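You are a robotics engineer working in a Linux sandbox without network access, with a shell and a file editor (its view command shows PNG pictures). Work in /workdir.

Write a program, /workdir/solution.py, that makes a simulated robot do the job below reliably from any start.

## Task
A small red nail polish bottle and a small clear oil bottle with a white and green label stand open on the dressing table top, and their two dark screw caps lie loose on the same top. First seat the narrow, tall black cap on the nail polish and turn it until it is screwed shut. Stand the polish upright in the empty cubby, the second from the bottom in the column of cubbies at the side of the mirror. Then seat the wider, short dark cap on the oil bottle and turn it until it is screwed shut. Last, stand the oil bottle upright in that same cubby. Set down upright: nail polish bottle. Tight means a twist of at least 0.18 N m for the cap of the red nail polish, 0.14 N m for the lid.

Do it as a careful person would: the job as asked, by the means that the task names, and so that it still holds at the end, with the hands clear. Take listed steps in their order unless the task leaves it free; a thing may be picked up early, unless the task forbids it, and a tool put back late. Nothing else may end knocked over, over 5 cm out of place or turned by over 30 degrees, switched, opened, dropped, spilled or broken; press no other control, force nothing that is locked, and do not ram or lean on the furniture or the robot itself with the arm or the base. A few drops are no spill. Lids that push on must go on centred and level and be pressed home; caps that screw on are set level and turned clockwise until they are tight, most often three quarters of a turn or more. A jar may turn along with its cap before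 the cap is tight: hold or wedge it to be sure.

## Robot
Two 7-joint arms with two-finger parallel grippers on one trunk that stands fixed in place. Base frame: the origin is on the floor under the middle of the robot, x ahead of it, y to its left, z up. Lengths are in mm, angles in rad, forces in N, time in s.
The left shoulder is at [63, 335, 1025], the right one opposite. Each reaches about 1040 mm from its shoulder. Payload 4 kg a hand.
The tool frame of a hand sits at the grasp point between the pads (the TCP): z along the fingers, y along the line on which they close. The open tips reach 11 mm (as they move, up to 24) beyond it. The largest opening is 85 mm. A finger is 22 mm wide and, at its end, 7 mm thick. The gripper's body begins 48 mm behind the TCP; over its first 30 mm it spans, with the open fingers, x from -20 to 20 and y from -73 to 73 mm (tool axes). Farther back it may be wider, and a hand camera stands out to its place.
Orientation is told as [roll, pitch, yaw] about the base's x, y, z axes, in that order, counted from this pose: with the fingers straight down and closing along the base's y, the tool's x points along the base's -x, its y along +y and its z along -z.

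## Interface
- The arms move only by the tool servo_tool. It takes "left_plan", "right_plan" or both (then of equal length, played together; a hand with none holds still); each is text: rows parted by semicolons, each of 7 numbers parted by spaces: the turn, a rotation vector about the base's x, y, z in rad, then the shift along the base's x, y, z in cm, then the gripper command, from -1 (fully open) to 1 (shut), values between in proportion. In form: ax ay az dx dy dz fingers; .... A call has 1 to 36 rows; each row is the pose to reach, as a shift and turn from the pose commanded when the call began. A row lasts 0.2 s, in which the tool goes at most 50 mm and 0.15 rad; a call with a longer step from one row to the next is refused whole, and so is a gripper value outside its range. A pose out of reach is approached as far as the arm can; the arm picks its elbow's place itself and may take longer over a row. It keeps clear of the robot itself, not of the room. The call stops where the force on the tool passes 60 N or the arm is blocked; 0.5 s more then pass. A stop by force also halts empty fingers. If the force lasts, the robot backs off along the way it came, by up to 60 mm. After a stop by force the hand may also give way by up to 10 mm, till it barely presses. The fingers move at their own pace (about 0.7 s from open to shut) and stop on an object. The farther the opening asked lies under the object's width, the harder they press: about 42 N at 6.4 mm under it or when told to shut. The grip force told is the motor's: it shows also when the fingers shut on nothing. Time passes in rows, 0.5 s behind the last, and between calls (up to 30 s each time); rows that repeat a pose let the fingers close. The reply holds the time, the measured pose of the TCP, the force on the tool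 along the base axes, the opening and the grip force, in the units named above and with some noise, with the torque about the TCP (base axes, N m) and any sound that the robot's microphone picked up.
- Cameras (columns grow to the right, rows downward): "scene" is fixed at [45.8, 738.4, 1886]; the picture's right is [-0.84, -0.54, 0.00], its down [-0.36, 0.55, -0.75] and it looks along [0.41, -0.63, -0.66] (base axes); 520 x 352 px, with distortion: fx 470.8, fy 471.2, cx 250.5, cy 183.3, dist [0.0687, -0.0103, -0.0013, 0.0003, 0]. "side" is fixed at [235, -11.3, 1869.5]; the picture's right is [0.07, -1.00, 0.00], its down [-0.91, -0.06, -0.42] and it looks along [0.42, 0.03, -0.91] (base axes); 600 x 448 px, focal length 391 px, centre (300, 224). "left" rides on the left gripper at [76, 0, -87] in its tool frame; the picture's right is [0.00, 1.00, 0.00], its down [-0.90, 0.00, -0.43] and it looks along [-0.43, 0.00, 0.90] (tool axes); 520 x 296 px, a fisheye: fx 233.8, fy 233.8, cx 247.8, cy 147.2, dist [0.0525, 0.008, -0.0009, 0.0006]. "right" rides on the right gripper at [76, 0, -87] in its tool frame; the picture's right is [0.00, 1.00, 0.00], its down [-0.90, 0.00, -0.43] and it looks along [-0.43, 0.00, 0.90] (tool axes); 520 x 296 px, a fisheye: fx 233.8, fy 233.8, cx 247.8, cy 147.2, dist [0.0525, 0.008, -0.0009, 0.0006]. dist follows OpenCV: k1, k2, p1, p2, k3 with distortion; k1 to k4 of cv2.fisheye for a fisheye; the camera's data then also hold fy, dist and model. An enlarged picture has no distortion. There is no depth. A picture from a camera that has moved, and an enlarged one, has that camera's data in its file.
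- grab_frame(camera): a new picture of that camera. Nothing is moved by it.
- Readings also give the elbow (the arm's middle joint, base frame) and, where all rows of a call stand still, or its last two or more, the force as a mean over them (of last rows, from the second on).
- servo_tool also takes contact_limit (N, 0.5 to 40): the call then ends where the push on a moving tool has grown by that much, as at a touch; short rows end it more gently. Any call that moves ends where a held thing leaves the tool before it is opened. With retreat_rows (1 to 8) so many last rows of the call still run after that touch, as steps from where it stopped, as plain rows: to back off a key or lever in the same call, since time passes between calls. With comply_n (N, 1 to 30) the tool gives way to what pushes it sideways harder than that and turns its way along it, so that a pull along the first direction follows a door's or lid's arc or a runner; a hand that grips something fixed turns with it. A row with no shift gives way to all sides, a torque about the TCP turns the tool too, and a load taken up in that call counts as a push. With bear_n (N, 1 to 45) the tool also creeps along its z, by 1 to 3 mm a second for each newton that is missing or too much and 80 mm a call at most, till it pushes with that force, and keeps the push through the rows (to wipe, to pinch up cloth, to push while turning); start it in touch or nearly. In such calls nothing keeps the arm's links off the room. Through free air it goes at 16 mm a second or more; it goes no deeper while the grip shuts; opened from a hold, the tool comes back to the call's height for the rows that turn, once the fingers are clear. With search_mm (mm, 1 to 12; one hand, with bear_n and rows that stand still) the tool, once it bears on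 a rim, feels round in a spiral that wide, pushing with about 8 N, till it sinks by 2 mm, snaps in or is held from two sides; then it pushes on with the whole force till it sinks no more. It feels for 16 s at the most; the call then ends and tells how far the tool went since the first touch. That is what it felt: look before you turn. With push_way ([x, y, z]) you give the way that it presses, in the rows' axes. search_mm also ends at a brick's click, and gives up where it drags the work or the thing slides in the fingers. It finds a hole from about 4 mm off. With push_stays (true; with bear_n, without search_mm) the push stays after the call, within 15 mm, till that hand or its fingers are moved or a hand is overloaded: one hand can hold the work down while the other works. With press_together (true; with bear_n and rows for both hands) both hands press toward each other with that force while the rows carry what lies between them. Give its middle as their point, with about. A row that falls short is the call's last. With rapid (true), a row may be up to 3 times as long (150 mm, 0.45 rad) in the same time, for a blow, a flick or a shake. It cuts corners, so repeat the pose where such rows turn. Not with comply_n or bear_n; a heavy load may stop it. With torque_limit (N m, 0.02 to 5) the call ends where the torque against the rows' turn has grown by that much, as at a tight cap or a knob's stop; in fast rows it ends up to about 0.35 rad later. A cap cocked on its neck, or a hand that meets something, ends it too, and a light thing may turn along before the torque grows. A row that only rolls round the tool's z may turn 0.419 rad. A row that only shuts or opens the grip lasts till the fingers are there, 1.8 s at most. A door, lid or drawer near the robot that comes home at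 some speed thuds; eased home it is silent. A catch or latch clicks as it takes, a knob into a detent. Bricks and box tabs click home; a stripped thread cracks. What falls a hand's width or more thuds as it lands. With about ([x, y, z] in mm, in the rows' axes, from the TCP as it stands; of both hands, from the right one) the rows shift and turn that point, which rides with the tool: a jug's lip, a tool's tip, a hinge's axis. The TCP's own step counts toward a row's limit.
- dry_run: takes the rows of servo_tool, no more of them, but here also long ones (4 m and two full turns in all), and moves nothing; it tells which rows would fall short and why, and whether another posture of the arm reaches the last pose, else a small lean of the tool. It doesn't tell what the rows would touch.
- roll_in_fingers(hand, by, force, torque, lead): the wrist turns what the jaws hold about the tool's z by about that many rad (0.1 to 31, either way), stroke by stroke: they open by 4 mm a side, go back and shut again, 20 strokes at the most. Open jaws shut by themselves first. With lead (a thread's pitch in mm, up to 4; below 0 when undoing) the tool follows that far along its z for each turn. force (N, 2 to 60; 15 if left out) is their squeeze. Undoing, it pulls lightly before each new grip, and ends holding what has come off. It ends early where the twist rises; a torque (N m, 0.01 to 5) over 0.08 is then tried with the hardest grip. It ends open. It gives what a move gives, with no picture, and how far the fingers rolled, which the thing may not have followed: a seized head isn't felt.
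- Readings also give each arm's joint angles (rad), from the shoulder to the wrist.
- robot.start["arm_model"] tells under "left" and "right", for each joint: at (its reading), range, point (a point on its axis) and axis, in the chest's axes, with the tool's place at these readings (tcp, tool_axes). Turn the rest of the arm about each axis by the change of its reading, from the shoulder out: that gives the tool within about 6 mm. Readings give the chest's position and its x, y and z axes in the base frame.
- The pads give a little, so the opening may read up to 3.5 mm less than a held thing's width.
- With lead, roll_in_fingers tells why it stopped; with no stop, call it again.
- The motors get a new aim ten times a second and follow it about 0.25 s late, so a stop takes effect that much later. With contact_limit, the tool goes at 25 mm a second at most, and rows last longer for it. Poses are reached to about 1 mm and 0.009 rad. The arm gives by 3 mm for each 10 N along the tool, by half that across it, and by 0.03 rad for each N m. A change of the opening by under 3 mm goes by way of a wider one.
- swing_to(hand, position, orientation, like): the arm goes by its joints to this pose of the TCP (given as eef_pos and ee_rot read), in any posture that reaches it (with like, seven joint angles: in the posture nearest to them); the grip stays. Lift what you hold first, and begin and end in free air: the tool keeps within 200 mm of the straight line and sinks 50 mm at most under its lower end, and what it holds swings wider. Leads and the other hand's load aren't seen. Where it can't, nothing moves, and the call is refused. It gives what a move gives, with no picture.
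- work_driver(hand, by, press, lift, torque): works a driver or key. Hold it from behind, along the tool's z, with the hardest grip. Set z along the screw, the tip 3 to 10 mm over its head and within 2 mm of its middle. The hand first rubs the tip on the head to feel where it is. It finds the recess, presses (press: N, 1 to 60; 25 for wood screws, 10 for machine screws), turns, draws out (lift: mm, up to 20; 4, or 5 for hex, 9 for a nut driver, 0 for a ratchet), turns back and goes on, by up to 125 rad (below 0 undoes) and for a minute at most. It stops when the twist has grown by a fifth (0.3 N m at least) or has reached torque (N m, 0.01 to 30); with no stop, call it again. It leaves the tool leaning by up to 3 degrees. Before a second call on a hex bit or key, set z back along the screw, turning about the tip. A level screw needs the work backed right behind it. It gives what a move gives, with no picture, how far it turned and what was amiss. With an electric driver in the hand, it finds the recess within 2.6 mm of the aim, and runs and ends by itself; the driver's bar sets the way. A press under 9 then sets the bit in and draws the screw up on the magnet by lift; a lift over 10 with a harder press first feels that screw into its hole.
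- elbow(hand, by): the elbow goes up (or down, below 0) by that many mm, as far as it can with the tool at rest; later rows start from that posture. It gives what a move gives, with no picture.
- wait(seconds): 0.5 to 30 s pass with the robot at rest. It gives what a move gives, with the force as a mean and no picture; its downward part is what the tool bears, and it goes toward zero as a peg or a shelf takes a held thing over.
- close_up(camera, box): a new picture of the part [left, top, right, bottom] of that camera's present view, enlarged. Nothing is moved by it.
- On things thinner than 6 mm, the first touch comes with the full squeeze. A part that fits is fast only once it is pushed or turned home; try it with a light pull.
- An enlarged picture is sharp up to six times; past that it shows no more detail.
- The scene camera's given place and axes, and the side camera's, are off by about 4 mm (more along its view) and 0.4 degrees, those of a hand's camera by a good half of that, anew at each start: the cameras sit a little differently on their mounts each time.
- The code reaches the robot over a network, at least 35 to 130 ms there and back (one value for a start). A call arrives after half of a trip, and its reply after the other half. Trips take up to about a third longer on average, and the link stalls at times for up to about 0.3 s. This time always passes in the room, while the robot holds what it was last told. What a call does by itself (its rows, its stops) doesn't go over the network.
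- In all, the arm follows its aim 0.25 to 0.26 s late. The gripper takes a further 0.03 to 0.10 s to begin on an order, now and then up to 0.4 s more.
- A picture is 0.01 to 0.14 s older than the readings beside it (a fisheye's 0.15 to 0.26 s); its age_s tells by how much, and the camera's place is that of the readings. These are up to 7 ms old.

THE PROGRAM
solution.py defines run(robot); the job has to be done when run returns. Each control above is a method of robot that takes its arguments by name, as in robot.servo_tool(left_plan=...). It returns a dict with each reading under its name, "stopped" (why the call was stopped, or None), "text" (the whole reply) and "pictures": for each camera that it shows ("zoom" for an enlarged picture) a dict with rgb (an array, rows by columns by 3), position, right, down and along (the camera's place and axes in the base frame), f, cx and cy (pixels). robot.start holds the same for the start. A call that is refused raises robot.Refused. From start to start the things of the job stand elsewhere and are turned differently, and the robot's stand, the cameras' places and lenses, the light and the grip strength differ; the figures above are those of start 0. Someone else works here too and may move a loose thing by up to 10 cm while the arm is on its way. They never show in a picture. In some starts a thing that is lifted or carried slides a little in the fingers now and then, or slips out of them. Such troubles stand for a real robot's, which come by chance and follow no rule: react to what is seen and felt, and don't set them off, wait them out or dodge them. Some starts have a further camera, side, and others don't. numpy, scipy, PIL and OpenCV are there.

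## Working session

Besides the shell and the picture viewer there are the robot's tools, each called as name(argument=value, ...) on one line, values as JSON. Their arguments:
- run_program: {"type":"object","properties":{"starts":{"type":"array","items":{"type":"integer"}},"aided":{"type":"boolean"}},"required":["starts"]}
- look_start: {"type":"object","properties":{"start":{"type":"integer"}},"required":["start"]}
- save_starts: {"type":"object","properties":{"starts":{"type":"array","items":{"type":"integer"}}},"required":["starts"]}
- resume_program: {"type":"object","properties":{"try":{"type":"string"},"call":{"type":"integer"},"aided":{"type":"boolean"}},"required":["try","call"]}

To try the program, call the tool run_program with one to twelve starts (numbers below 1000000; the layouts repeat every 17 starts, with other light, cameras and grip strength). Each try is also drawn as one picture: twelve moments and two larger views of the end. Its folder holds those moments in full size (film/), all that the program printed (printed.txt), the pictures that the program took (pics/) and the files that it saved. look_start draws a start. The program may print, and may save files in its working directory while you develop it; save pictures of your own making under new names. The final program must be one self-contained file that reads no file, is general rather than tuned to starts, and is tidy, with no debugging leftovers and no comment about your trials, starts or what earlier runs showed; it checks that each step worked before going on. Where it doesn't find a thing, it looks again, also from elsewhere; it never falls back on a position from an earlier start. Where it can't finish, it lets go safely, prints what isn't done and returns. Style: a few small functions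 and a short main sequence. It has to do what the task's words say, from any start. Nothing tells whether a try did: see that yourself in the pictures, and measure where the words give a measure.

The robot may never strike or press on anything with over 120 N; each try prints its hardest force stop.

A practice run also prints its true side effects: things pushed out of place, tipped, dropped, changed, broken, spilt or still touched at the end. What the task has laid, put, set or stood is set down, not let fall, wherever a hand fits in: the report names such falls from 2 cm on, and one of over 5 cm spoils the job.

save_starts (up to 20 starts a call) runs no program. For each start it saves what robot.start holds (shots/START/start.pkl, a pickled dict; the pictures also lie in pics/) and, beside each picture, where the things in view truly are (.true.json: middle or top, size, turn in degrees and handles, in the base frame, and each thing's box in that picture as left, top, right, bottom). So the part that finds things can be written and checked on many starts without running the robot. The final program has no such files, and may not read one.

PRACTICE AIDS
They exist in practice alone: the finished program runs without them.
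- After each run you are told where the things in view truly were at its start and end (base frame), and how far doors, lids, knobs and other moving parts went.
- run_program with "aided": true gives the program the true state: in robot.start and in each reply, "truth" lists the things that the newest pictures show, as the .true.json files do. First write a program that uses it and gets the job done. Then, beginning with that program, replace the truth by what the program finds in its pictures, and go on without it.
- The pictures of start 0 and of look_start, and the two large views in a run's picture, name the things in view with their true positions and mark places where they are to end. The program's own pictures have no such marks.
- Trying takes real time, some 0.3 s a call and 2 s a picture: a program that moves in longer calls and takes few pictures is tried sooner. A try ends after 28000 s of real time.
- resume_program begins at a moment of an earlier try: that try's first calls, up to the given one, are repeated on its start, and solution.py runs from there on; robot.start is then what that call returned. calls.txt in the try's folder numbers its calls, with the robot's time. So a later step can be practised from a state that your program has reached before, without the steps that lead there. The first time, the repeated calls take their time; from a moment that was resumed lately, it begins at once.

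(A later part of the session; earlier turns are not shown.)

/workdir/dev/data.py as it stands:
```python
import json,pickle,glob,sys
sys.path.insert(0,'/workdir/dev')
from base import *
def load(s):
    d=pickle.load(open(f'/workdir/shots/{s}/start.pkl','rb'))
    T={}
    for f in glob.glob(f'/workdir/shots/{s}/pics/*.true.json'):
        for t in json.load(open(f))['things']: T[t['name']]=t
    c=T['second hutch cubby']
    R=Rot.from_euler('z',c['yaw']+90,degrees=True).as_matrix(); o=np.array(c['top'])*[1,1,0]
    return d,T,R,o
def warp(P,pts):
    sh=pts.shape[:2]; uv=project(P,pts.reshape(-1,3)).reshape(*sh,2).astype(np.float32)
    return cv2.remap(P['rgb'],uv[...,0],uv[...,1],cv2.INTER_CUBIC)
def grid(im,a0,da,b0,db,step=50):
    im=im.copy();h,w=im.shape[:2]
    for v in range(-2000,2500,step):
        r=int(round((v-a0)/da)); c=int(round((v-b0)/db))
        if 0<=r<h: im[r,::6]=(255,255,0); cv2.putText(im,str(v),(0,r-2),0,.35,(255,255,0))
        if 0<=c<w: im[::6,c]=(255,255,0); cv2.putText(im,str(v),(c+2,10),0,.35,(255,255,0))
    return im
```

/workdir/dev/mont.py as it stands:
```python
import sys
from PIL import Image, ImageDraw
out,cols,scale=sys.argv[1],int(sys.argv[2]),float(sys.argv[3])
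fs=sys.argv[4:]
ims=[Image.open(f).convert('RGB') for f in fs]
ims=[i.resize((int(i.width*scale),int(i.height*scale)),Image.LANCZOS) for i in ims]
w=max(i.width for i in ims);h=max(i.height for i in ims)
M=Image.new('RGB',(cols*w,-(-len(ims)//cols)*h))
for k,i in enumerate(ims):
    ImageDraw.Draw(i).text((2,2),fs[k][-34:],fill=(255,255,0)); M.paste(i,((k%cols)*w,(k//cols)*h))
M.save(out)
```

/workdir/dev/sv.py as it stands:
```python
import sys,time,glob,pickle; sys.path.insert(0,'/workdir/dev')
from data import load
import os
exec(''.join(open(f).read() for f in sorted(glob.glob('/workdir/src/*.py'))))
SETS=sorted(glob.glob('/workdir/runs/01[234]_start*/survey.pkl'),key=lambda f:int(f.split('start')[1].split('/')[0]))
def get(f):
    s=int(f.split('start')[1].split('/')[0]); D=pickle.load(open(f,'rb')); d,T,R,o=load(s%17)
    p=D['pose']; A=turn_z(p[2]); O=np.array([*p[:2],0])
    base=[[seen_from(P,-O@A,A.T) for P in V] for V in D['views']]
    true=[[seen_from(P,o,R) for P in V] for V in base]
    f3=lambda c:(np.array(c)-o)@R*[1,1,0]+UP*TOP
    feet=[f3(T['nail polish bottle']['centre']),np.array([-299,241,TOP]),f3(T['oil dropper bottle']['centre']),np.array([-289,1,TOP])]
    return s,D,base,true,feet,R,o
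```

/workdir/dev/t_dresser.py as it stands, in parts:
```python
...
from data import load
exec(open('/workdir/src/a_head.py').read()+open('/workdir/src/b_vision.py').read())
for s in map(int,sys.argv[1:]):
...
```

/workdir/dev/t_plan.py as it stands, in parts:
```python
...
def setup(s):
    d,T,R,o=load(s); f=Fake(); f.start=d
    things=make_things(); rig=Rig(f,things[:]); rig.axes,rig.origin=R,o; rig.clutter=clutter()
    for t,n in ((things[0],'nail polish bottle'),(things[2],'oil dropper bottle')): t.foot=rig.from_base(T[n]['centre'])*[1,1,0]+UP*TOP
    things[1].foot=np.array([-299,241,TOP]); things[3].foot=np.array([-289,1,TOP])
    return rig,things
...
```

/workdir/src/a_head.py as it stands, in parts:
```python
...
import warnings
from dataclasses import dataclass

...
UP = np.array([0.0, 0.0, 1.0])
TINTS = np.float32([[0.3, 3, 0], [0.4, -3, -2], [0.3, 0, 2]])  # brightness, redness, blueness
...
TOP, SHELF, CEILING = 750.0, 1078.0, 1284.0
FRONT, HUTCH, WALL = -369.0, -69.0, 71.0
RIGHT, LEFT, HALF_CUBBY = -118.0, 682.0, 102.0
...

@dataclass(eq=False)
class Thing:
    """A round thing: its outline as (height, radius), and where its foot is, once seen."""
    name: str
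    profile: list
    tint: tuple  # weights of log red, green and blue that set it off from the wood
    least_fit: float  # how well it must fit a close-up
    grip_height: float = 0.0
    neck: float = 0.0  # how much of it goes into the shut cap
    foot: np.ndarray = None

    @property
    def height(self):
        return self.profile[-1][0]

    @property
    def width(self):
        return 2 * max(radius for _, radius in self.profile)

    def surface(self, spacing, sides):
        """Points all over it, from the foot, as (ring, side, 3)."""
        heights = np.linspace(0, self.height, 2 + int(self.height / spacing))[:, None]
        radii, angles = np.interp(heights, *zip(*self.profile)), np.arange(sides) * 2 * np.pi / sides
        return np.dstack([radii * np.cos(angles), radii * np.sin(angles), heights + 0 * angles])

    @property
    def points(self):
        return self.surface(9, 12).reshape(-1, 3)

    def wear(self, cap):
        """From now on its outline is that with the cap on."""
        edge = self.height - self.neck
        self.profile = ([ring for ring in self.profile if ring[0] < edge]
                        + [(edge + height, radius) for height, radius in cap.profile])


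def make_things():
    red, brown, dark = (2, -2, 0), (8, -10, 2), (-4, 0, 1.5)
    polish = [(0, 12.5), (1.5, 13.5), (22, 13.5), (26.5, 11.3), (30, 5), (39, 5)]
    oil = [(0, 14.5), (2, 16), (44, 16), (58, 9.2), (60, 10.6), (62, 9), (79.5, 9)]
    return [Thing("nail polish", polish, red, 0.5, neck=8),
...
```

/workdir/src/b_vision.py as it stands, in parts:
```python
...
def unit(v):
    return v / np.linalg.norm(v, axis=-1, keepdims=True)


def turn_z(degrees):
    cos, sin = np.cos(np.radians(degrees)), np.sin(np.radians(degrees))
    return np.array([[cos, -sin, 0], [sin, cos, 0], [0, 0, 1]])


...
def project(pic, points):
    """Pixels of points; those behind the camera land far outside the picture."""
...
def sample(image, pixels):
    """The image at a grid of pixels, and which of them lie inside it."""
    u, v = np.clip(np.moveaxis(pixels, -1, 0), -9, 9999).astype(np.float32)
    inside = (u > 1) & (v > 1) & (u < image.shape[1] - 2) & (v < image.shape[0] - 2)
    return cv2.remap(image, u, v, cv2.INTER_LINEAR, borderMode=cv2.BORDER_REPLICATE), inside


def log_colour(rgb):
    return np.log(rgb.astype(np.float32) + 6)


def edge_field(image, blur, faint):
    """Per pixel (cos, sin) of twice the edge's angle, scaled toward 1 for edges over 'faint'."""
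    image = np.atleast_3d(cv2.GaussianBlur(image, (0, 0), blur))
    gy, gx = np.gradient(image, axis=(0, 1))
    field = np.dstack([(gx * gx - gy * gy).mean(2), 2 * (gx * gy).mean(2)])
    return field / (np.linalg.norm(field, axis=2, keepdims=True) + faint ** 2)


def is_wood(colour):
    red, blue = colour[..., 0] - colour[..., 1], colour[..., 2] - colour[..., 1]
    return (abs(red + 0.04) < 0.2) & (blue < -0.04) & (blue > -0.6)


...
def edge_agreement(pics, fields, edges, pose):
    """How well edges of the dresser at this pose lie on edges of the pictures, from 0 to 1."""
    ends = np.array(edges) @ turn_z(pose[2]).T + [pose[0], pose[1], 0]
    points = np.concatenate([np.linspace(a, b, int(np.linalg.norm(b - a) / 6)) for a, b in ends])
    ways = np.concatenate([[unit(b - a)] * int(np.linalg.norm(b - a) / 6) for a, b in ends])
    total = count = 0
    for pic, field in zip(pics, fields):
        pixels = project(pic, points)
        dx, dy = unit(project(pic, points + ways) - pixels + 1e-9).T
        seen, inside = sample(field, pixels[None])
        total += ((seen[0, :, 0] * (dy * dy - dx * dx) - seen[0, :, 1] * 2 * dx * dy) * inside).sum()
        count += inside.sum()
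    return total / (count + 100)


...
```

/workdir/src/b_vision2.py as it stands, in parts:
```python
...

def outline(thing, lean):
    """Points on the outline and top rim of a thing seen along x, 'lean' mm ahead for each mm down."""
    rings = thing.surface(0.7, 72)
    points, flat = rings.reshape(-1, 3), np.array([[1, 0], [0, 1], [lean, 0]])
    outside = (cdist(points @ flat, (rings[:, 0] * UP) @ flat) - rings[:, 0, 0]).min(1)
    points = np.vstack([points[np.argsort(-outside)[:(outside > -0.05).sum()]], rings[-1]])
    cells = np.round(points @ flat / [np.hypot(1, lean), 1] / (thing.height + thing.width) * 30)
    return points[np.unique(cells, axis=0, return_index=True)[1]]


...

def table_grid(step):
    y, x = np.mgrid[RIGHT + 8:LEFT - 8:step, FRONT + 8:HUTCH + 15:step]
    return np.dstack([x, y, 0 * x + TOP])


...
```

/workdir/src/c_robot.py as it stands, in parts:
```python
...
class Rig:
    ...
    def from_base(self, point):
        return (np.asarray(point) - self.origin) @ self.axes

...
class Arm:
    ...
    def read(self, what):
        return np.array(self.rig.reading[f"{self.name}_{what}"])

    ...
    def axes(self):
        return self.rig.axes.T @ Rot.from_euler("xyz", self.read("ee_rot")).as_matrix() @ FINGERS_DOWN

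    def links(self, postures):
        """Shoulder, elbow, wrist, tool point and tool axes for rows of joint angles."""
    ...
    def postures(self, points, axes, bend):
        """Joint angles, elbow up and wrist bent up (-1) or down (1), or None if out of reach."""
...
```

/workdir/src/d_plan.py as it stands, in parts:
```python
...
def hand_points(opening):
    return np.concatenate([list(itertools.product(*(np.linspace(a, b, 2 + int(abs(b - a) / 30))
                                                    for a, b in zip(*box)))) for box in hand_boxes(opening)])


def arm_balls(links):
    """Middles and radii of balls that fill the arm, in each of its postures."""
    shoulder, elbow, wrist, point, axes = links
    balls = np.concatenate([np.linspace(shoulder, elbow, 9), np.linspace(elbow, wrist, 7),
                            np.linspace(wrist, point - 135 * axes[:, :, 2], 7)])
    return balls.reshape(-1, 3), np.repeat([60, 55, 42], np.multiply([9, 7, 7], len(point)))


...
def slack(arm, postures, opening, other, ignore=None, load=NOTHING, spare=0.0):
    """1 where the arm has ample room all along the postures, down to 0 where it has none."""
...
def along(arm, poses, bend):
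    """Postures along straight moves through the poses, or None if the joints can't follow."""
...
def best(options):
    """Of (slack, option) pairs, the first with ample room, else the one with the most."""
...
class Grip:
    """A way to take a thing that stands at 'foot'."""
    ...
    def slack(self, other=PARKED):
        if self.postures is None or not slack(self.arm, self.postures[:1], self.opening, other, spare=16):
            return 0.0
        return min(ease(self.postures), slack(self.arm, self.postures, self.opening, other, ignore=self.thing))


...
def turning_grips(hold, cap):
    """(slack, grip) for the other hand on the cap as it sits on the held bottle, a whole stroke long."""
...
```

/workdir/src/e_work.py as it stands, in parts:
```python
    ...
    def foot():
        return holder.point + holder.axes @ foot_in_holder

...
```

```bash
cd /workdir && cat > /tmp/a.py <<'E'
import sys; sys.path.insert(0,'/workdir/dev')
from t_plan import *
for s in range(17):
    rig,things=setup(s)
    print(s,rig.from_base([0,0,0]).round()[:2],round(np.degrees(np.arctan2(rig.axes[0,1],rig.axes[0,0]))),'polish',things[0].foot.round()[:2],'oil',things[2].foot.round()[:2],rig.arms[0].shoulder.round())
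rig,things=setup(5)
edge = ([(FRONT + 50, y, TOP) for y in np.arange(RIGHT + 50, LEFT - 50, 35)]
            + [(x, RIGHT + 50, TOP) for x in np.arange(FRONT + 85, HUTCH - 120, 35)])
b,c=things[:2]
for p in edge:
    p=np.array(p); 
    G=[Grip(a,b,p,h,10,bend) for a in rig.arms for bend in (-1,1) for h in range(-75,121,15)]
    G=[g for g in G if g.postures is not None]
    print(p[:2],[(g.arm.name[0],g.heading,g.bend,round(g.slack(),1),round(best(turning_grips(g,c))[0],1)) for g in G])
E
python3 /tmp/a.py
```

```text
0 [-819.   81.] 0 polish [-288.  147.] oil [-344.  247.] [  62.  335. 1025.]
1 [-719. -419.] 45 polish [-176.  278.] oil [-82. 100.] [  62.  335. 1025.]
2 [-669. -369.] 45 polish [-129.   -2.] oil [-146.  162.] [  62.  335. 1025.]
3 [-719. -419.] 45 polish [-214.  213.] oil [-274.   90.] [  63.  335. 1025.]
4 [-669. -369.] 45 polish [-132.  248.] oil [-163.  -63.] [  63.  334. 1025.]
5 [-769.  181.] 0 polish [-290.  201.] oil [-286.  -58.] [  64.  334. 1025.]
6 [-619. -419.] 45 polish [-270.   74.] oil [-339.   60.] [  65.  330. 1025.]
7 [-669. -369.] 45 polish [-93.  99.] oil [-324.  140.] [  62.  335. 1025.]
8 [-819.   81.] 45 polish [-244.  138.] oil [-255.  247.] [  55.  328. 1025.]
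9 [-769.  131.] 0 polish [-282.  146.] oil [-214.  126.] [  63.  335. 1025.]
10 [-669. -470.] 45 polish [-175.  313.] oil [-344.  -57.] [  62.  335. 1025.]
11 [-869.  131.] 0 polish [-320.  294.] oil [-318.   86.] [  63.  334. 1025.]
12 [-569. -369.] 45 polish [-233.  -35.] oil [-140.  249.] [  62.  335. 1025.]
13 [-669. -369.] 45 polish [-213.  122.] oil [-307.  -65.] [  63.  334. 1025.]
14 [-669. -369.] 45 polish [-332.  319.] oil [-312.  134.] [  62.  335. 1025.]
15 [-719. -419.] 45 polish [-288.  146.] oil [-231.  259.] [  62.  335. 1025.]
16 [-669. -369.] 45 polish [-334.   -9.] oil [-296.   49.] [  63.  334. 1025.]
[-319.  -68.] [('l', -75, -1, 0.0, 0.0), ('l', -60, -1, 0.0, 0.0), ('l', -45, -1, 0.0, 0.0), ('l', -30, -1, 0.0, 0.0), ('r', -75, -1, 0.0, 0.0), ('r', -60, -1, 0.0, 0.0), ('r', -45, -1, 0.0, 0.0), ('r', -30, -1, 0.0, 0.0), ('r', 60, -1, 0.0, 0.0), ('r', 75, -1, 0.0, 0.0), ('r', 90, -1, 0.0, 0.0), ('r', 105, -1, 0.0, 0.0), ('r', -75, 1, 0.0, 0.0), ('r', -30, 1, 0.0, 0.0), ('r', 105, 1, 0.0, 0.0)]
[-319.  -33.] [('l', -75, -1, 0.0, 0.0), ('l', -60, -1, 0.0, 0.0), ('l', -45, -1, 0.0, 0.0), ('l', -30, -1, 0.0, 0.0), ('r', -75, -1, 0.0, 0.0), ('r', -60, -1, 0.0, 0.0), ('r', -45, -1, 0.0, 0.0), ('r', -30, -1, 0.0, 0.0), ('r', 60, -1, 0.0, 0.0), ('r', 75, -1, 0.0, 0.0), ('r', 90, -1, 0.0, 0.0), ('r', 105, -1, 0.0, 0.0), ('r', -75, 1, 0.0, 0.0), ('r', 60, 1, 0.0, 0.0), ('r', 105, 1, 0.0, 0.0)]
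[-319.    2.] [('l', -75, -1, 0.0, 1.0), ('l', -45, -1, 0.0, 1.0), ('l', -30, -1, 0.0, 1.0), ('r', -75, -1, 0.0, 0.6), ('r', -60, -1, 0.0, 0.0), ('r', -45, -1, 0.0, 0.0), ('r', -30, -1, 0.0, 0.0), ('r', 60, -1, 0.0, 1.0), ('r', 75, -1, 0.0, 1.0), ('r', 90, -1, 0.0, 1.0), ('r', 105, -1, 0.0, 1.0), ('r', -75, 1, 0.0, 0.6), ('r', -60, 1, 0.0, 0.0), ('r', 60, 1, 0.0, 1.0), ('r', 105, 1, 0.0, 1.0)]
[-319.   37.] [('l', -75, -1, 0.0, 1.0), ('l', -30, -1, 0.0, 1.0), ('r', -60, -1, 0.0, 1.0), ('r', -45, -1, 0.0, 0.0), ('r', -30, -1, 0.0, 0.0), ('r', 60, -1, 0.0, 1.0), ('r', 75, -1, 0.0, 1.0), ('r', 90, -1, 0.0, 1.0), ('r', 105, -1, 0.0, 1.0), ('r', 120, -1, 0.0, 1.0), ('r', -60, 1, 0.0, 1.0), ('r', 60, 1, 0.0, 1.0), ('r', 105, 1, 0.0, 1.0), ('r', 120, 1, 0.0, 1.0)]
[-319.   72.] [('l', -75, -1, 0.0, 1.0), ('l', -30, -1, 0.0, 1.0), ('l', -75, 1, 0.0, 1.0), ('l', -30, 1, 0.0, 1.0), ('r', -60, -1, 0.0, 1.0), ('r', -45, -1, 0.0, 1.0), ('r', -30, -1, 0.0, 1.0), ('r', 75, -1, 0.0, 1.0), ('r', 90, -1, 0.0, 1.0), ('r', 105, -1, 0.0, 1.0), ('r', 120, -1, 0.0, 1.0), ('r', -60, 1, 0.0, 1.0), ('r', -45, 1, 0.0, 1.0), ('r', 105, 1, 0.0, 1.0), ('r', 120, 1, 0.0, 1.0)]
[-319.  107.] [('l', -75, -1, 0.0, 1.0), ('l', 30, -1, 0.0, 1.0), ('l', -75, 1, 0.0, 1.0), ('l', 30, 1, 0.0, 1.0), ('r', -60, -1, 0.0, 1.0), ('r', -45, -1, 0.0, 1.0), ('r', -30, -1, 0.0, 1.0), ('r', 75, -1, 0.0, 1.0), ('r', 90, -1, 0.0, 1.0), ('r', 105, -1, 0.0, 1.0), ('r', 120, -1, 0.0, 1.0), ('r', -60, 1, 0.0, 1.0), ('r', -45, 1, 0.0, 1.0), ('r', 75, 1, 0.0, 1.0), ('r', 105, 1, 0.0, 1.0), ('r', 120, 1, 0.0, 1.0)]
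[-319.  142.] [('l', -75, -1, 0.0, 1.0), ('l', 30, -1, 0.0, 1.0), ('l', 45, -1, 0.0, 1.0), ('l', -75, 1, 0.0, 1.0), ('l', 30, 1, 0.0, 1.0), ('l', 45, 1, 0.0, 1.0), ('r', -45, -1, 0.0, 1.0), ('r', -30, -1, 0.0, 1.0), ('r', 75, -1, 0.0, 1.0), ('r', 90, -1, 0.0, 1.0), ('r', 105, -1, 0.0, 1.0), ('r', 120, -1, 0.0, 1.0), ('r', -45, 1, 0.0, 1.0), ('r', -30, 1, 0.0, 1.0), ('r', 75, 1, 0.0, 1.0), ('r', 105, 1, 0.0, 1.0), ('r', 120, 1, 0.0, 1.0)]
[-319.  177.] [('l', -75, -1, 0.0, 1.0), ('l', 30, -1, 0.0, 1.0), ('l', 45, -1, 0.0, 1.0), ('l', -75, 1, 0.0, 1.0), ('l', 30, 1, 0.0, 1.0), ('l', 45, 1, 0.0, 1.0), ('r', -45, -1, 0.0, 1.0), ('r', -30, -1, 0.0, 1.0), ('r', 75, -1, 0.0, 1.0), ('r', 90, -1, 0.0, 1.0), ('r', 105, -1, 0.0, 1.0), ('r', 120, -1, 0.0, 1.0), ('r', -45, 1, 0.0, 1.0), ('r', -30, 1, 0.0, 1.0), ('r', 75, 1, 0.0, 1.0), ('r', 105, 1, 0.0, 1.0), ('r', 120, 1, 0.0, 1.0)]
[-319.  212.] [('l', -75, -1, 0.0, 1.0), ('l', 30, -1, 0.0, 1.0), ('l', 45, -1, 0.0, 1.0), ('l', -75, 1, 0.0, 1.0), ('l', 30, 1, 0.0, 1.0), ('l', 45, 1, 0.0, 1.0), ('r', -45, -1, 0.0, 1.0), ('r', -30, -1, 0.0, 1.0), ('r', 75, -1, 0.0, 1.0), ('r', 90, -1, 0.0, 1.0), ('r', 105, -1, 0.0, 1.0), ('r', 120, -1, 0.0, 1.0), ('r', -45, 1, 0.0, 1.0), ('r', -30, 1, 0.0, 1.0), ('r', 75, 1, 0.0, 1.0), ('r', 105, 1, 0.0, 1.0), ('r', 120, 1, 0.0, 1.0)]
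[-319.  247.] [('l', -75, -1, 0.0, 1.0), ('l', 30, -1, 0.0, 1.0), ('l', 45, -1, 0.0, 1.0), ('l', -75, 1, 0.0, 1.0), ('l', 45, 1, 0.0, 1.0), ('r', 75, -1, 0.0, 1.0), ('r', 90, -1, 0.0, 1.0), ('r', 105, -1, 0.0, 1.0), ('r', 120, -1, 0.0, 1.0), ('r', 75, 1, 0.0, 1.0), ('r', 105, 1, 0.0, 1.0), ('r', 120, 1, 0.0, 1.0)]
[-319.  282.] [('l', -75, -1, 0.0, 1.0), ('l', 30, -1, 0.0, 1.0), ('l', 45, -1, 0.0, 1.0), ('l', 60, -1, 0.0, 1.0), ('l', 45, 1, 0.0, 1.0), ('l', 60, 1, 0.0, 1.0), ('r', 75, -1, 0.0, 1.0), ('r', 90, -1, 0.0, 1.0), ('r', 105, -1, 0.0, 1.0), ('r', 120, -1, 0.0, 1.0), ('r', 75, 1, 0.0, 1.0), ('r', 105, 1, 0.0, 1.0), ('r', 120, 1, 0.0, 1.0)]
[-319.  317.] [('l', -75, -1, 0.0, 1.0), ('l', -60, -1, 0.0, 1.0), ('l', 30, -1, 0.0, 0.8), ('l', 45, -1, 0.0, 1.0), ('l', 60, -1, 0.0, 1.0), ('l', -60, 1, 0.0, 1.0), ('l', 60, 1, 0.0, 1.0), ('r', 30, -1, 0.0, 1.0), ('r', 75, -1, 0.0, 1.0), ('r', 90, -1, 0.0, 1.0), ('r', 105, -1, 0.0, 1.0), ('r', 120, -1, 0.0, 1.0), ('r', 30, 1, 0.0, 1.0), ('r', 105, 1, 0.0, 1.0), ('r', 120, 1, 0.0, 1.0)]
[-319.  352.] [('l', -75, -1, 0.0, 1.0), ('l', -60, -1, 0.0, 1.0), ('l', 30, -1, 0.0, 0.0), ('l', 45, -1, 0.0, 0.0), ('l', 60, -1, 0.0, 0.0), ('l', -60, 1, 0.0, 1.0), ('l', 60, 1, 0.0, 0.0), ('r', 30, -1, 0.0, 1.0), ('r', 75, -1, 0.0, 1.0), ('r', 90, -1, 0.0, 1.0), ('r', 105, -1, 0.0, 1.0), ('r', 120, -1, 0.0, 1.0), ('r', 105, 1, 0.0, 1.0), ('r', 120, 1, 0.0, 1.0)]
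[-319.  387.] [('l', -75, -1, 0.0, 1.0), ('l', -60, -1, 0.0, 1.0), ('l', 30, -1, 0.0, 0.0), ('l', 45, -1, 0.0, 0.0), ('l', 60, -1, 0.0, 0.0), ('l', 75, -1, 0.0, 0.0), ('l', -60, 1, 0.0, 1.0), ('l', 75, 1, 0.0, 0.0), ('r', 30, -1, 0.0, 1.0), ('r', 45, -1, 0.0, 1.0), ('r', 60, -1, 0.0, 1.0), ('r', 75, -1, 0.0, 1.0), ('r', 90, -1, 0.0, 1.0), ('r', 105, -1, 0.0, 1.0), ('r', 120, -1, 0.0, 1.0), ('r', 105, 1, 0.0, 1.0), ('r', 120, 1, 0.0, 1.0)]
[-319.  422.] [('l', -75, -1, 0.0, 1.0), ('l', -60, -1, 0.0, 1.0), ('l', 30, -1, 0.0, 0.0), ('l', 45, -1, 0.0, 0.0), ('l', 60, -1, 0.0, 0.0), ('l', 75, -1, 0.0, 0.0), ('l', -60, 1, 0.0, 1.0), ('l', 30, 1, 0.0, 0.0), ('l', 75, 1, 0.0, 0.0), ('r', 30, -1, 0.0, 1.0), ('r', 45, -1, 0.0, 1.0), ('r', 60, -1, 0.0, 1.0), ('r', 75, -1, 0.0, 1.0), ('r', 90, -1, 0.0, 1.0), ('r', 105, -1, 0.0, 1.0), ('r', 120, -1, 0.0, 1.0), ('r', 105, 1, 0.0, 1.0), ('r', 120, 1, 0.0, 1.0)]
[-319.  457.] [('l', -75, -1, 0.0, 0.0), ('l', -60, -1, 0.0, 0.0), ('l', -45, -1, 0.0, 0.0), ('l', 30, -1, 0.0, 0.0), ('l', 45, -1, 0.0, 0.0), ('l', 60, -1, 0.0, 0.0), ('l', 75, -1, 0.0, 0.0), ('l', 90, -1, 0.0, 0.0), ('l', -45, 1, 0.0, 0.0), ('l', 30, 1, 0.0, 0.0), ('l', 75, 1, 0.0, 0.0), ('l', 90, 1, 0.0, 0.0), ('r', 30, -1, 0.0, 1.0), ('r', 45, -1, 0.0, 1.0), ('r', 60, -1, 0.0, 1.0), ('r', 75, -1, 0.0, 1.0), ('r', 90, -1, 0.0, 1.0), ('r', 105, -1, 0.0, 1.0), ('r', 120, -1, 0.0, 1.0), ('r', 105, 1, 0.0, 1.0), ('r', 120, 1, 0.0, 1.0)]
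[-319.  492.] [('l', -75, -1, 0.0, 0.0), ('l', -60, -1, 0.0, 0.0), ('l', -45, -1, 0.0, 0.0), ('l', 45, -1, 0.0, 0.0), ('l', 60, -1, 0.0, 0.0), ('l', 75, -1, 0.0, 0.0), ('l', 90, -1, 0.0, 0.0), ('l', -45, 1, 0.0, 0.0), ('l', 90, 1, 0.0, 0.0), ('r', 30, -1, 0.0, 1.0), ('r', 45, -1, 0.0, 1.0), ('r', 60, -1, 0.0, 1.0), ('r', 75, -1, 0.0, 1.0), ('r', 90, -1, 0.0, 1.0), ('r', 105, -1, 0.0, 1.0), ('r', 120, -1, 0.0, 1.0), ('r', 90, 1, 0.0, 1.0), ('r', 105, 1, 0.0, 1.0), ('r', 120, 1, 0.0, 1.0)]
[-319.  527.] [('l', -75, -1, 0.0, 0.0), ('l', -60, -1, 0.0, 0.0), ('l', -45, -1, 0.0, 0.0), ('l', 45, -1, 0.0, 0.0), ('l', 60, -1, 0.0, 0.0), ('l', 75, -1, 0.0, 0.0), ('l', 90, -1, 0.0, 0.0), ('l', -45, 1, 0.0, 0.0), ('l', 45, 1, 0.0, 0.0), ('l', 90, 1, 0.0, 0.0), ('r', 30, -1, 0.0, 1.0), ('r', 45, -1, 0.0, 1.0), ('r', 60, -1, 0.0, 1.0), ('r', 75, -1, 0.0, 1.0), ('r', 90, -1, 0.0, 1.0), ('r', 105, -1, 0.0, 1.0), ('r', 120, -1, 0.0, 1.0), ('r', 30, 1, 0.0, 1.0), ('r', 90, 1, 0.0, 1.0), ('r', 105, 1, 0.0, 1.0), ('r', 120, 1, 0.0, 1.0)]
[-319.  562.] [('l', -75, -1, 0.0, 0.0), ('l', -60, -1, 0.0, 0.0), ('l', -45, -1, 0.0, 0.0), ('l', -30, -1, np.float64(0.6), 0.0), ('l', 45, -1, 0.0, 0.0), ('l', 60, -1, 0.0, 0.0), ('l', 75, -1, 0.0, 0.0), ('l', 90, -1, 0.0, 0.0), ('l', 105, -1, 0.0, 0.0), ('l', -30, 1, np.float64(0.6), 0.0), ('l', 45, 1, 0.0, 0.0), ('l', 90, 1, 0.0, 0.0), ('l', 105, 1, 0.0, 0.0), ('r', 30, -1, 0.0, 1.0), ('r', 45, -1, 0.0, 1.0), ('r', 60, -1, 0.0, 1.0), ('r', 75, -1, 0.0, 1.0), ('r', 90, -1, 0.0, 1.0), ('r', 105, -1, 0.0, 1.0), ('r', 120, -1, 0.0, 1.0), ('r', 30, 1, 0.0, 1.0), ('r', 90, 1, 0.0, 1.0), ('r', 105, 1, 0.0, 1.0), ('r', 120, 1, 0.0, 1.0)]
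[-319.  597.] [('l', -75, -1, 0.0, 0.0), ('l', -60, -1, 0.0, 0.0), ('l', -45, -1, 0.0, 0.0), ('l', -30, -1, np.float64(0.5), 0.0), ('l', 60, -1, 0.0, 0.0), ('l', 75, -1, 0.0, 0.0), ('l', 90, -1, 0.0, 0.0), ('l', 105, -1, 0.0, 0.0), ('l', -75, 1, 0.0, 0.0), ('l', -30, 1, np.float64(0.5), 0.0), ('l', 105, 1, 0.0, 0.0), ('r', 30, -1, 0.0, 1.0), ('r', 45, -1, 0.0, 1.0), ('r', 60, -1, 0.0, 1.0), ('r', 75, -1, 0.0, 1.0), ('r', 90, -1, 0.0, 1.0), ('r', 105, -1, 0.0, 1.0), ('r', 30, 1, 0.0, 1.0), ('r', 90, 1, 0.0, 1.0), ('r', 105, 1, 0.0, 1.0)]
[-284.  -68.] [('l', -75, -1, 0.0, 0.0), ('l', -60, -1, 0.0, 0.0), ('l', -45, -1, 0.0, 0.0), ('l', -30, -1, 0.0, 0.0), ('r', -75, -1, 0.0, 0.0), ('r', -60, -1, 0.0, 0.0), ('r', -45, -1, 0.0, 0.0), ('r', -30, -1, 0.0, 0.0), ('r', 45, -1, 0.0, 0.0), ('r', 60, -1, 0.0, 0.0), ('r', 75, -1, 0.0, 0.0), ('r', 90, -1, 0.2, 0.0), ('r', 105, -1, 0.3, 0.0), ('r', -75, 1, 0.0, 0.0), ('r', -30, 1, 0.0, 0.0), ('r', 45, 1, 0.0, 0.0), ('r', 90, 1, 0.2, 0.0), ('r', 105, 1, 0.3, 0.0)]
[-249.  -68.] [('l', -75, -1, 0.0, 0.0), ('l', -60, -1, 0.0, 0.0), ('l', -45, -1, 0.0, 0.0), ('l', -30, -1, 0.0, 0.0), ('l', -15, -1, 0.0, 0.0), ('l', 0, -1, 0.0, 0.0), ('l', 15, -1, 0.0, 0.0), ('l', -15, 1, 0.0, 0.0), ('l', 0, 1, 0.0, 0.0), ('l', 15, 1, 0.0, 0.0), ('r', -75, -1, 0.0, 0.0), ('r', -60, -1, 0.0, 0.0), ('r', -45, -1, 0.0, 0.0), ('r', -30, -1, 0.0, 0.0), ('r', 45, -1, 0.0, 0.0), ('r', 60, -1, 0.0, 0.0), ('r', 75, -1, 0.0, 0.0), ('r', 90, -1, 0.0, 0.0), ('r', -75, 1, 0.0, 0.0), ('r', -60, 1, 0.0, 0.0), ('r', -30, 1, 0.0, 0.0), ('r', 45, 1, 0.0, 0.0), ('r', 90, 1, 0.0, 0.0)]
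[-214.  -68.] [('l', -75, -1, 0.0, 1.0), ('l', -60, -1, 0.0, 1.0), ('l', -45, -1, 0.0, 1.0), ('l', -30, -1, 0.0, 1.0), ('l', -15, -1, 0.0, 1.0), ('l', 0, -1, 0.0, 1.0), ('l', 15, -1, 0.0, 1.0), ('l', -15, 1, 0.0, 1.0), ('l', 0, 1, 0.0, 1.0), ('l', 15, 1, 0.0, 1.0), ('r', -75, -1, 0.0, 0.0), ('r', -60, -1, 0.0, 0.0), ('r', -45, -1, 0.0, 0.0), ('r', -30, -1, 0.0, 0.0), ('r', 45, -1, 0.0, 0.0), ('r', 60, -1, 0.0, 0.0), ('r', 75, -1, 0.8, 0.0), ('r', 90, -1, 1.0, 0.0), ('r', -75, 1, 0.0, 0.0), ('r', -60, 1, 0.0, 0.0), ('r', -30, 1, 0.0, 0.0), ('r', 45, 1, 0.0, 0.0), ('r', 75, 1, np.float64(0.2), 0.0), ('r', 90, 1, 1.0, 0.0)]
```

```bash
cd /workdir && cat > /tmp/a.py <<'E'
import sys; sys.path.insert(0,'/workdir/dev')
import t_plan
from t_plan import *
rig,things=setup(11)
for t in things: t.foot=None
for stroke in (90,60):
  t_plan.STROKE=stroke
  for b,c in (things[:2],things[2:]):
    for dip in (10,15,20,25,30):
        p=np.array([-230,150,TOP]); g=Grip(rig.arms[1],b,p,30,dip,-1)
        arm=rig.arms[0]; holder=g.postures[-1]; res=[]
        for off in (0,30,-30,90):
            t=Grip(arm,c,p+UP*(b.height-b.neck),30+off,90,1); (free, first), (_, last), *_ = t.poses
            P=along(arm, [(free, last), (free, first), (t.point, first), (t.point, last)], 1)
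            res.append(max([s for s in range(-10,30) if slack(arm,P,c.width+10,holder,ignore=b,spare=s)>0],default=-99)+1)
        h=g.point+hand_points(round(g.opening))@g.axes.T; bl,r=arm_balls(g.arm.links(g.postures[-1]))
        print(stroke,b.name,dip,'gap',res,'hand over table',round(h[:,2].min()-TOP,1),round((bl[:,2]-r).min()-TOP,1))
E
python3 /tmp/a.py
```

```text
90 nail polish 10 gap [6, 6, 6, -98] hand over table -19.4 0.2
90 nail polish 15 gap [4, 2, 2, -98] hand over table -9.4 13.5
90 nail polish 20 gap [2, -2, -2, -98] hand over table 0.8 26.3
90 nail polish 25 gap [0, -2, -2, -98] hand over table 4.8 38.7
90 nail polish 30 gap [-2, -2, -2, -98] hand over table 4.9 50.5
90 oil bottle 10 gap [22, 11, 11, -98] hand over table -8.1 11.6
90 oil bottle 15 gap [20, 1, 1, -98] hand over table 1.3 24.2
90 oil bottle 20 gap [14, -2, -2, -98] hand over table 10.9 36.4
90 oil bottle 25 gap [7, -2, -2, -98] hand over table 14.7 48.3
90 oil bottle 30 gap [-1, -2, -2, -98] hand over table 14.6 59.7
60 nail polish 10 gap [6, 6, 6, -98] hand over table -19.4 0.2
60 nail polish 15 gap [3, 3, 3, -98] hand over table -9.4 13.5
60 nail polish 20 gap [1, 0, 0, -98] hand over table 0.8 26.3
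60 nail polish 25 gap [0, -2, -2, -98] hand over table 4.8 38.7
60 nail polish 30 gap [-2, -2, -2, -98] hand over table 4.9 50.5
60 oil bottle 10 gap [22, 13, 13, -98] hand over table -8.1 11.6
60 oil bottle 15 gap [20, 4, 4, -98] hand over table 1.3 24.2
60 oil bottle 20 gap [17, -1, -1, -98] hand over table 10.9 36.4
60 oil bottle 25 gap [12, -2, -2, -98] hand over table 14.7 48.3
60 oil bottle 30 gap [6, -2, -2, -98] hand over table 14.6 59.7
```

```bash
cd /workdir && grep -rhi "trunk\|itself\|own body\|mast" runs/*/printed.txt runs/*/*.txt 2>/dev/null | cut -c1-260 | sort | uniq -c | sort -rn | head -12; ls runs/016_start13/pics | head -8; ls runs/016_start13/pics | wc -l; python3 - <<'E'
import pickle
d=pickle.load(open('/workdir/shots/0/start.pkl','rb')); print(d.keys()); print({k:v for k,v in d['arm_model']['left'].items()})
E
python3 dev/mont.py /tmp/m.png 2 1.2 runs/017_start0/film/01* runs/017_start0/film/07* runs/017_start8/film/11* runs/017_start2/film/05*
```

```text
000_left.json
000_left.png
000_right.json
000_right.png
000_scene.json
000_scene.png
000_side.json
000_side.png
120
dict_keys(['stopped', 'text', 'time_s', 'left_eef_pos', 'left_ee_rot', 'left_ft_force', 'left_wrist_torque', 'left_gripper_width', 'left_grasp_force', 'left_joint angles', 'left_elbow', 'right_eef_pos', 'right_ee_rot', 'right_ft_force', 'right_wrist_torque', 'right_gripper_width', 'right_grasp_force', 'right_joint angles', 'right_elbow', 'chest position', 'chest axes', 'pictures', 'arm_model'])
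{'at': [0.49218, 0.05986, -0.00873, 1.06064, 0.00052, 2.02109, 2.64103], 'range': [[-3.05433, 3.05433], [-2.19911, 2.19911], [-3.05433, 3.05433], [0.03491, 2.53073], [-3.05433, 3.05433], [-2.04204, 2.04204], [-3.05433, 3.05433]], 'point': [[60.0, 330.0, -128.4], [62.5, 334.7, 0.0], [76.7, 334.4, 210.0], [84.7, 322.9, 420.0], [246.3, 227.2, 510.7], [329.9, 181.2, 556.8], [329.8, 181.1, 389.3]], 'axis': [[0.0, 0.0, -1.0], [0.4726, 0.8813, 0.0], [0.0528, -0.0283, 0.9982], [0.4803, 0.8771, -0.0005], [0.7898, -0.4322, 0.4351], [0.4801, 0.8772, 0.0], [-0.0001, 0.0, -1.0]], 'slides': [False, False, False, False, False, False, False], 'tcp': [329.7, 181.1, 247.3], 'tool_axes': [[-1.0, 0.0002, 0.0001], [0.0002, 1.0, 0.0], [-0.0001, 0.0, -1.0]]}
```

View /tmp/m.png

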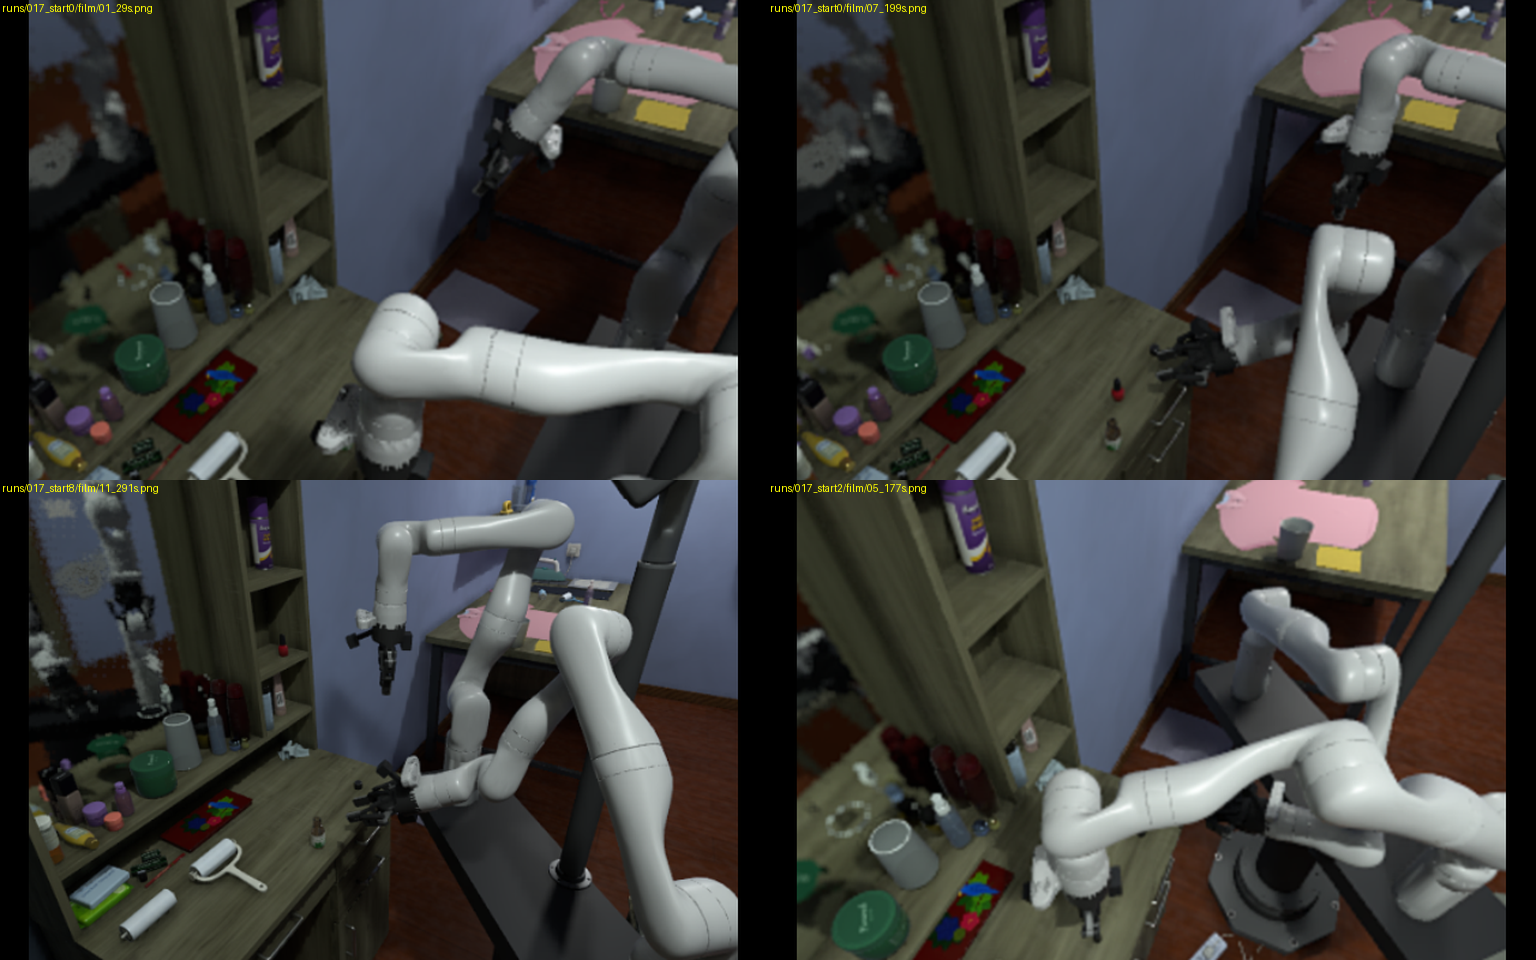

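```bash
cd /workdir && cat > /tmp/a.py <<'E'
import sys; sys.path.insert(0,'/workdir/dev')
from t_plan import *
d,T,R,o=load(8); P=d['pictures']['scene']
im=cv2.imread(glob.glob('runs/017_start8/film/11*')[0]); print(im.shape,P['rgb'].shape)
k=3; im=cv2.resize(im,(520*k,352*k),interpolation=cv2.INTER_CUBIC); im=(255*(im/255.)**.6).astype(np.uint8)
for x,col in ((0,(0,255,255)),(-50,(0,0,255)),(-100,(255,255,0))):
    for z in range(740,1900,50):
        u,v=project(P,np.array([x,0,z]))*k; cv2.circle(im,(int(u),int(v)),2,col,-1)
for x in (-100,0,100,150):
    for y in range(-400,401,50):
        u,v=project(P,np.array([x,y,740]))*k; cv2.circle(im,(int(u),int(v)),2,(0,255,0),-1)
cv2.imwrite('/tmp/m.png',im[:,700:])
E
python3 /tmp/a.py
```

```text
(400, 640, 3) (352, 520, 3)
```

View /tmp/m.png

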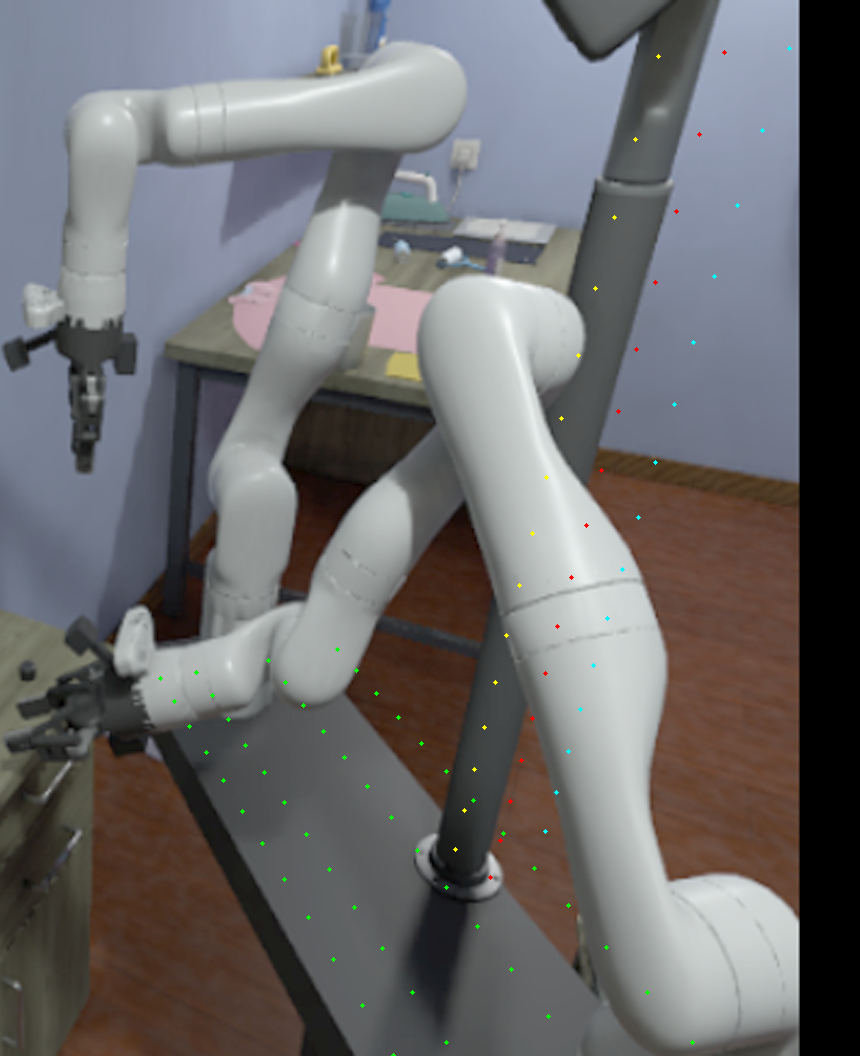

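```bash
cd /workdir && mkdir -p dev/keep/v1 && cp src/*.py dev/keep/v1/ && python3 - <<'E'
s=open('src/a_head.py').read()
old=s[s.index('@dataclass(eq=False)\nclass Thing'):s.index('    def wear(self')]
new='''@dataclass(eq=False)
class Thing:
    """A round thing with an outline of (height, radius); once seen, it stands or lies on 'foot'."""
    name: str
    profile: list
    tint: tuple  # weights of log red, green and blue that set it off from the wood
    least_fit: float  # how well it must fit a close-up
    grip_height: float = 0.0
    neck: float = 0.0  # how much of it goes into the shut cap
    foot: np.ndarray = None
    heading: float = None  # where its top points while it lies, in degrees

    @property
    def height(self):
        return self.profile[-1][0]

    @property
    def width(self):
        return 2 * max(radius for _, radius in self.profile)

    @property
    def lies(self):
        return self.heading is not None

    @property
    def axes(self):
        return turn_z(self.heading) @ [[0, 0, 1], [0, 1, 0], [-1, 0, 0]] if self.lies else np.eye(3)

    @property
    def middle(self):
        return UP * (self.width if self.lies else self.height) / 2

    def surface(self, spacing, sides):
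        """Points all over it, from its middle and in its own axes, as (ring, side, 3)."""
        heights = np.linspace(0, self.height, 2 + int(self.height / spacing))[:, None]
        radii, angles = np.interp(heights, *zip(*self.profile)), np.arange(sides) * 2 * np.pi / sides
        return np.dstack([radii * np.cos(angles), radii * np.sin(angles), heights - self.height / 2 + 0 * angles])

    @property
    def points(self):
        """Points all over it, from its foot."""
        return self.middle + self.surface(9, 12).reshape(-1, 3) @ self.axes.T

'''
s=s.replace(old,new).replace('from dataclasses import dataclass','from dataclasses import dataclass, replace')
open('src/a_head.py','w').write(s)

s=open('src/b_vision2.py').read()
old=s[s.index('def outline('):s.index('def table_grid')]
new='''def outline(thing, cosine):
    """Points and outward ways of a thing's outline and near rim, seen along its x at an angle to its axis."""
    cosine = np.copysign(max(abs(cosine), 0.3), cosine)
    lean = np.sqrt(1 - cosine ** 2) / cosine
    rings = thing.surface(0.7, 72)
    points, flat = rings.reshape(-1, 3), np.array([[1, 0], [0, 1], [lean, 0]])
    outside = (cdist(points @ flat, (rings[:, 0] * UP) @ flat) - rings[:, 0, 0]).min(1)
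    points = np.vstack([points[np.argsort(-outside)[:(outside > -0.05).sum()]], rings[-1 if cosine > 0 else 0]])
    cells = np.round(points @ flat * [cosine, 1] / (thing.height + thing.width) * 30)
    points = points[np.unique(cells, axis=0, return_index=True)[1]]
    return points, unit(points[:, :2] @ flat.T)


def match(pic, thing, feet, blur):
    """For each foot: how well the thing would fit the picture there, and how much of it is in view."""
    middles, axis = feet + thing.middle, thing.axes[:, 2]
    rays = middles - pic["position"]
    scale = pic["f"] / np.median(np.linalg.norm(rays, axis=1))
    points, ways = outline(thing, -np.median(unit(rays) @ axis))
    aside = unit(np.cross(axis, rays))
    frames = np.stack([np.cross(aside, axis), aside, axis + 0 * aside], 1)
    pixels = project(pic, middles[:, None] + points @ frames)
    outward = unit(project(pic, middles[:, None] + (points + ways) @ frames) - pixels + 1e-9)
    colour = log_colour(pic["rgb"])
    edges, inside = sample(edge_field(colour @ TINTS, blur * scale, 0.05 / (blur * scale)), pixels)
    tint, step = cv2.GaussianBlur(colour @ np.float32(thing.tint), (0, 0), scale), outward * 2.5 * scale
    contrast = np.clip(sample(tint, pixels - step)[0] - sample(tint, pixels + step)[0], -1, 1)
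    fit = 0.8 * agreement(edges, outward) + 0.2 * contrast
    return np.array([(fit * inside).mean(1), inside.mean(1)])


def fit_thing(pic, thing, reach):
    """How well the thing fits the picture at best within 'reach' of where it was, and the thing there."""
    for half, step, turn, blur in ((reach, 2.0, 6.0, 1.1), (3, 0.2, 1.0, 0.45)):
        y, x = np.mgrid[-half:half + step:step, -half:half + step:step]
        feet = thing.foot + np.column_stack([x.ravel(), y.ravel(), 0 * x.ravel()])
        poses = [replace(thing, heading=thing.heading + turn * n) for n in range(-3, 4)] if thing.lies else [thing]
        fits = np.array([match(pic, pose, feet, blur)[0] for pose in poses])
        thing = replace(poses[fits.max(1).argmax()], foot=feet[fits.max(0).argmax()])
    return fits.max(), thing


'''
s=s.replace(old,new)
open('src/b_vision2.py','w').write(s)

s=open('src/b_vision.py').read()
s=s.replace('''def is_wood(''','''def agreement(edges, across):
    """1 where sampled edges are strong and lie square to the ways 'across', down to -1."""
    x, y = np.moveaxis(across, -1, 0)
    return edges[..., 0] * (x * x - y * y) + edges[..., 1] * 2 * x * y


def is_wood(''')
s=s.replace('''        dx, dy = unit(project(pic, points + ways) - pixels + 1e-9).T
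        seen, inside = sample(field, pixels[None])
        total += ((seen[0, :, 0] * (dy * dy - dx * dx) - seen[0, :, 1] * 2 * dx * dy) * inside).sum()
''','''        seen, inside = sample(field, pixels[None])
        total -= (agreement(seen, unit(project(pic, points + ways) - pixels + 1e-9)) * inside).sum()
''')
open('src/b_vision.py','w').write(s)
E
cat > /tmp/a.py <<'E'
import sys; sys.path.insert(0,'/workdir/dev')
from sv import *
out=[]
for f in sorted(glob.glob('/workdir/runs/017_start[027]/look*.pkl')):
    P,name,prof,old,foot,fit,T=pickle.load(open(f,'rb')); t=[t for t in make_things() if t.name==name][0]; t.profile=prof; t.foot=old
    f2,t2=fit_thing(P,t,10); out.append((f2-fit,np.linalg.norm(t2.foot-foot)))
out=np.array(out); print(len(out),out.mean(0),out.min(0),out.max(0))
E
python3 /tmp/a.py; ls runs/016_start13/pics | grep json | tr '\n' ' '; cat runs/016_start13/pics/$(ls runs/016_start13/pics | grep zoom.json | head -1)
```

```text
95 [0.00236013 0.49958584] [-0.14844234  0.        ] [ 0.04125439 11.63615057]
000_left.json 000_right.json 000_scene.json 000_side.json 006_zoom.json 007_zoom.json 008_zoom.json 015_zoom.json 016_zoom.json 017_zoom.json 019_zoom.json 022_zoom.json 024_zoom.json 026_zoom.json 033_zoom.json 037_zoom.json 053_zoom.json 058_zoom.json 061_zoom.json 070_zoom.json 074_zoom.json 079_zoom.json 082_zoom.json 086_zoom.json 140_zoom.json 143_zoom.json 157_zoom.json 158_zoom.json 159_zoom.json 163_zoom.json 164_zoom.json 165_zoom.json 167_zoom.json 169_zoom.json 171_zoom.json 173_zoom.json 176_zoom.json 179_zoom.json 180_zoom.json 181_zoom.json 183_zoom.json 185_zoom.json 187_zoom.json 192_zoom.json 193_zoom.json 194_zoom.json 196_zoom.json 202_zoom.json 205_zoom.json 217_zoom.json 223_zoom.json 226_zoom.json 233_zoom.json 237_zoom.json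 241_zoom.json 244_zoom.json 247_zoom.json 305_zoom.json 309_zoom.json 320_zoom.json {"position": [527.0, 276.7, 1113.3], "right": [-0.7525, -0.6202, 0.2214], "down": [-0.6452, 0.6269, -0.4367], "along": [0.132, -0.4715, -0.872], "f": 550.1, "cx": 134.0, "cy": 394.4, "age_s": 0.187}
```

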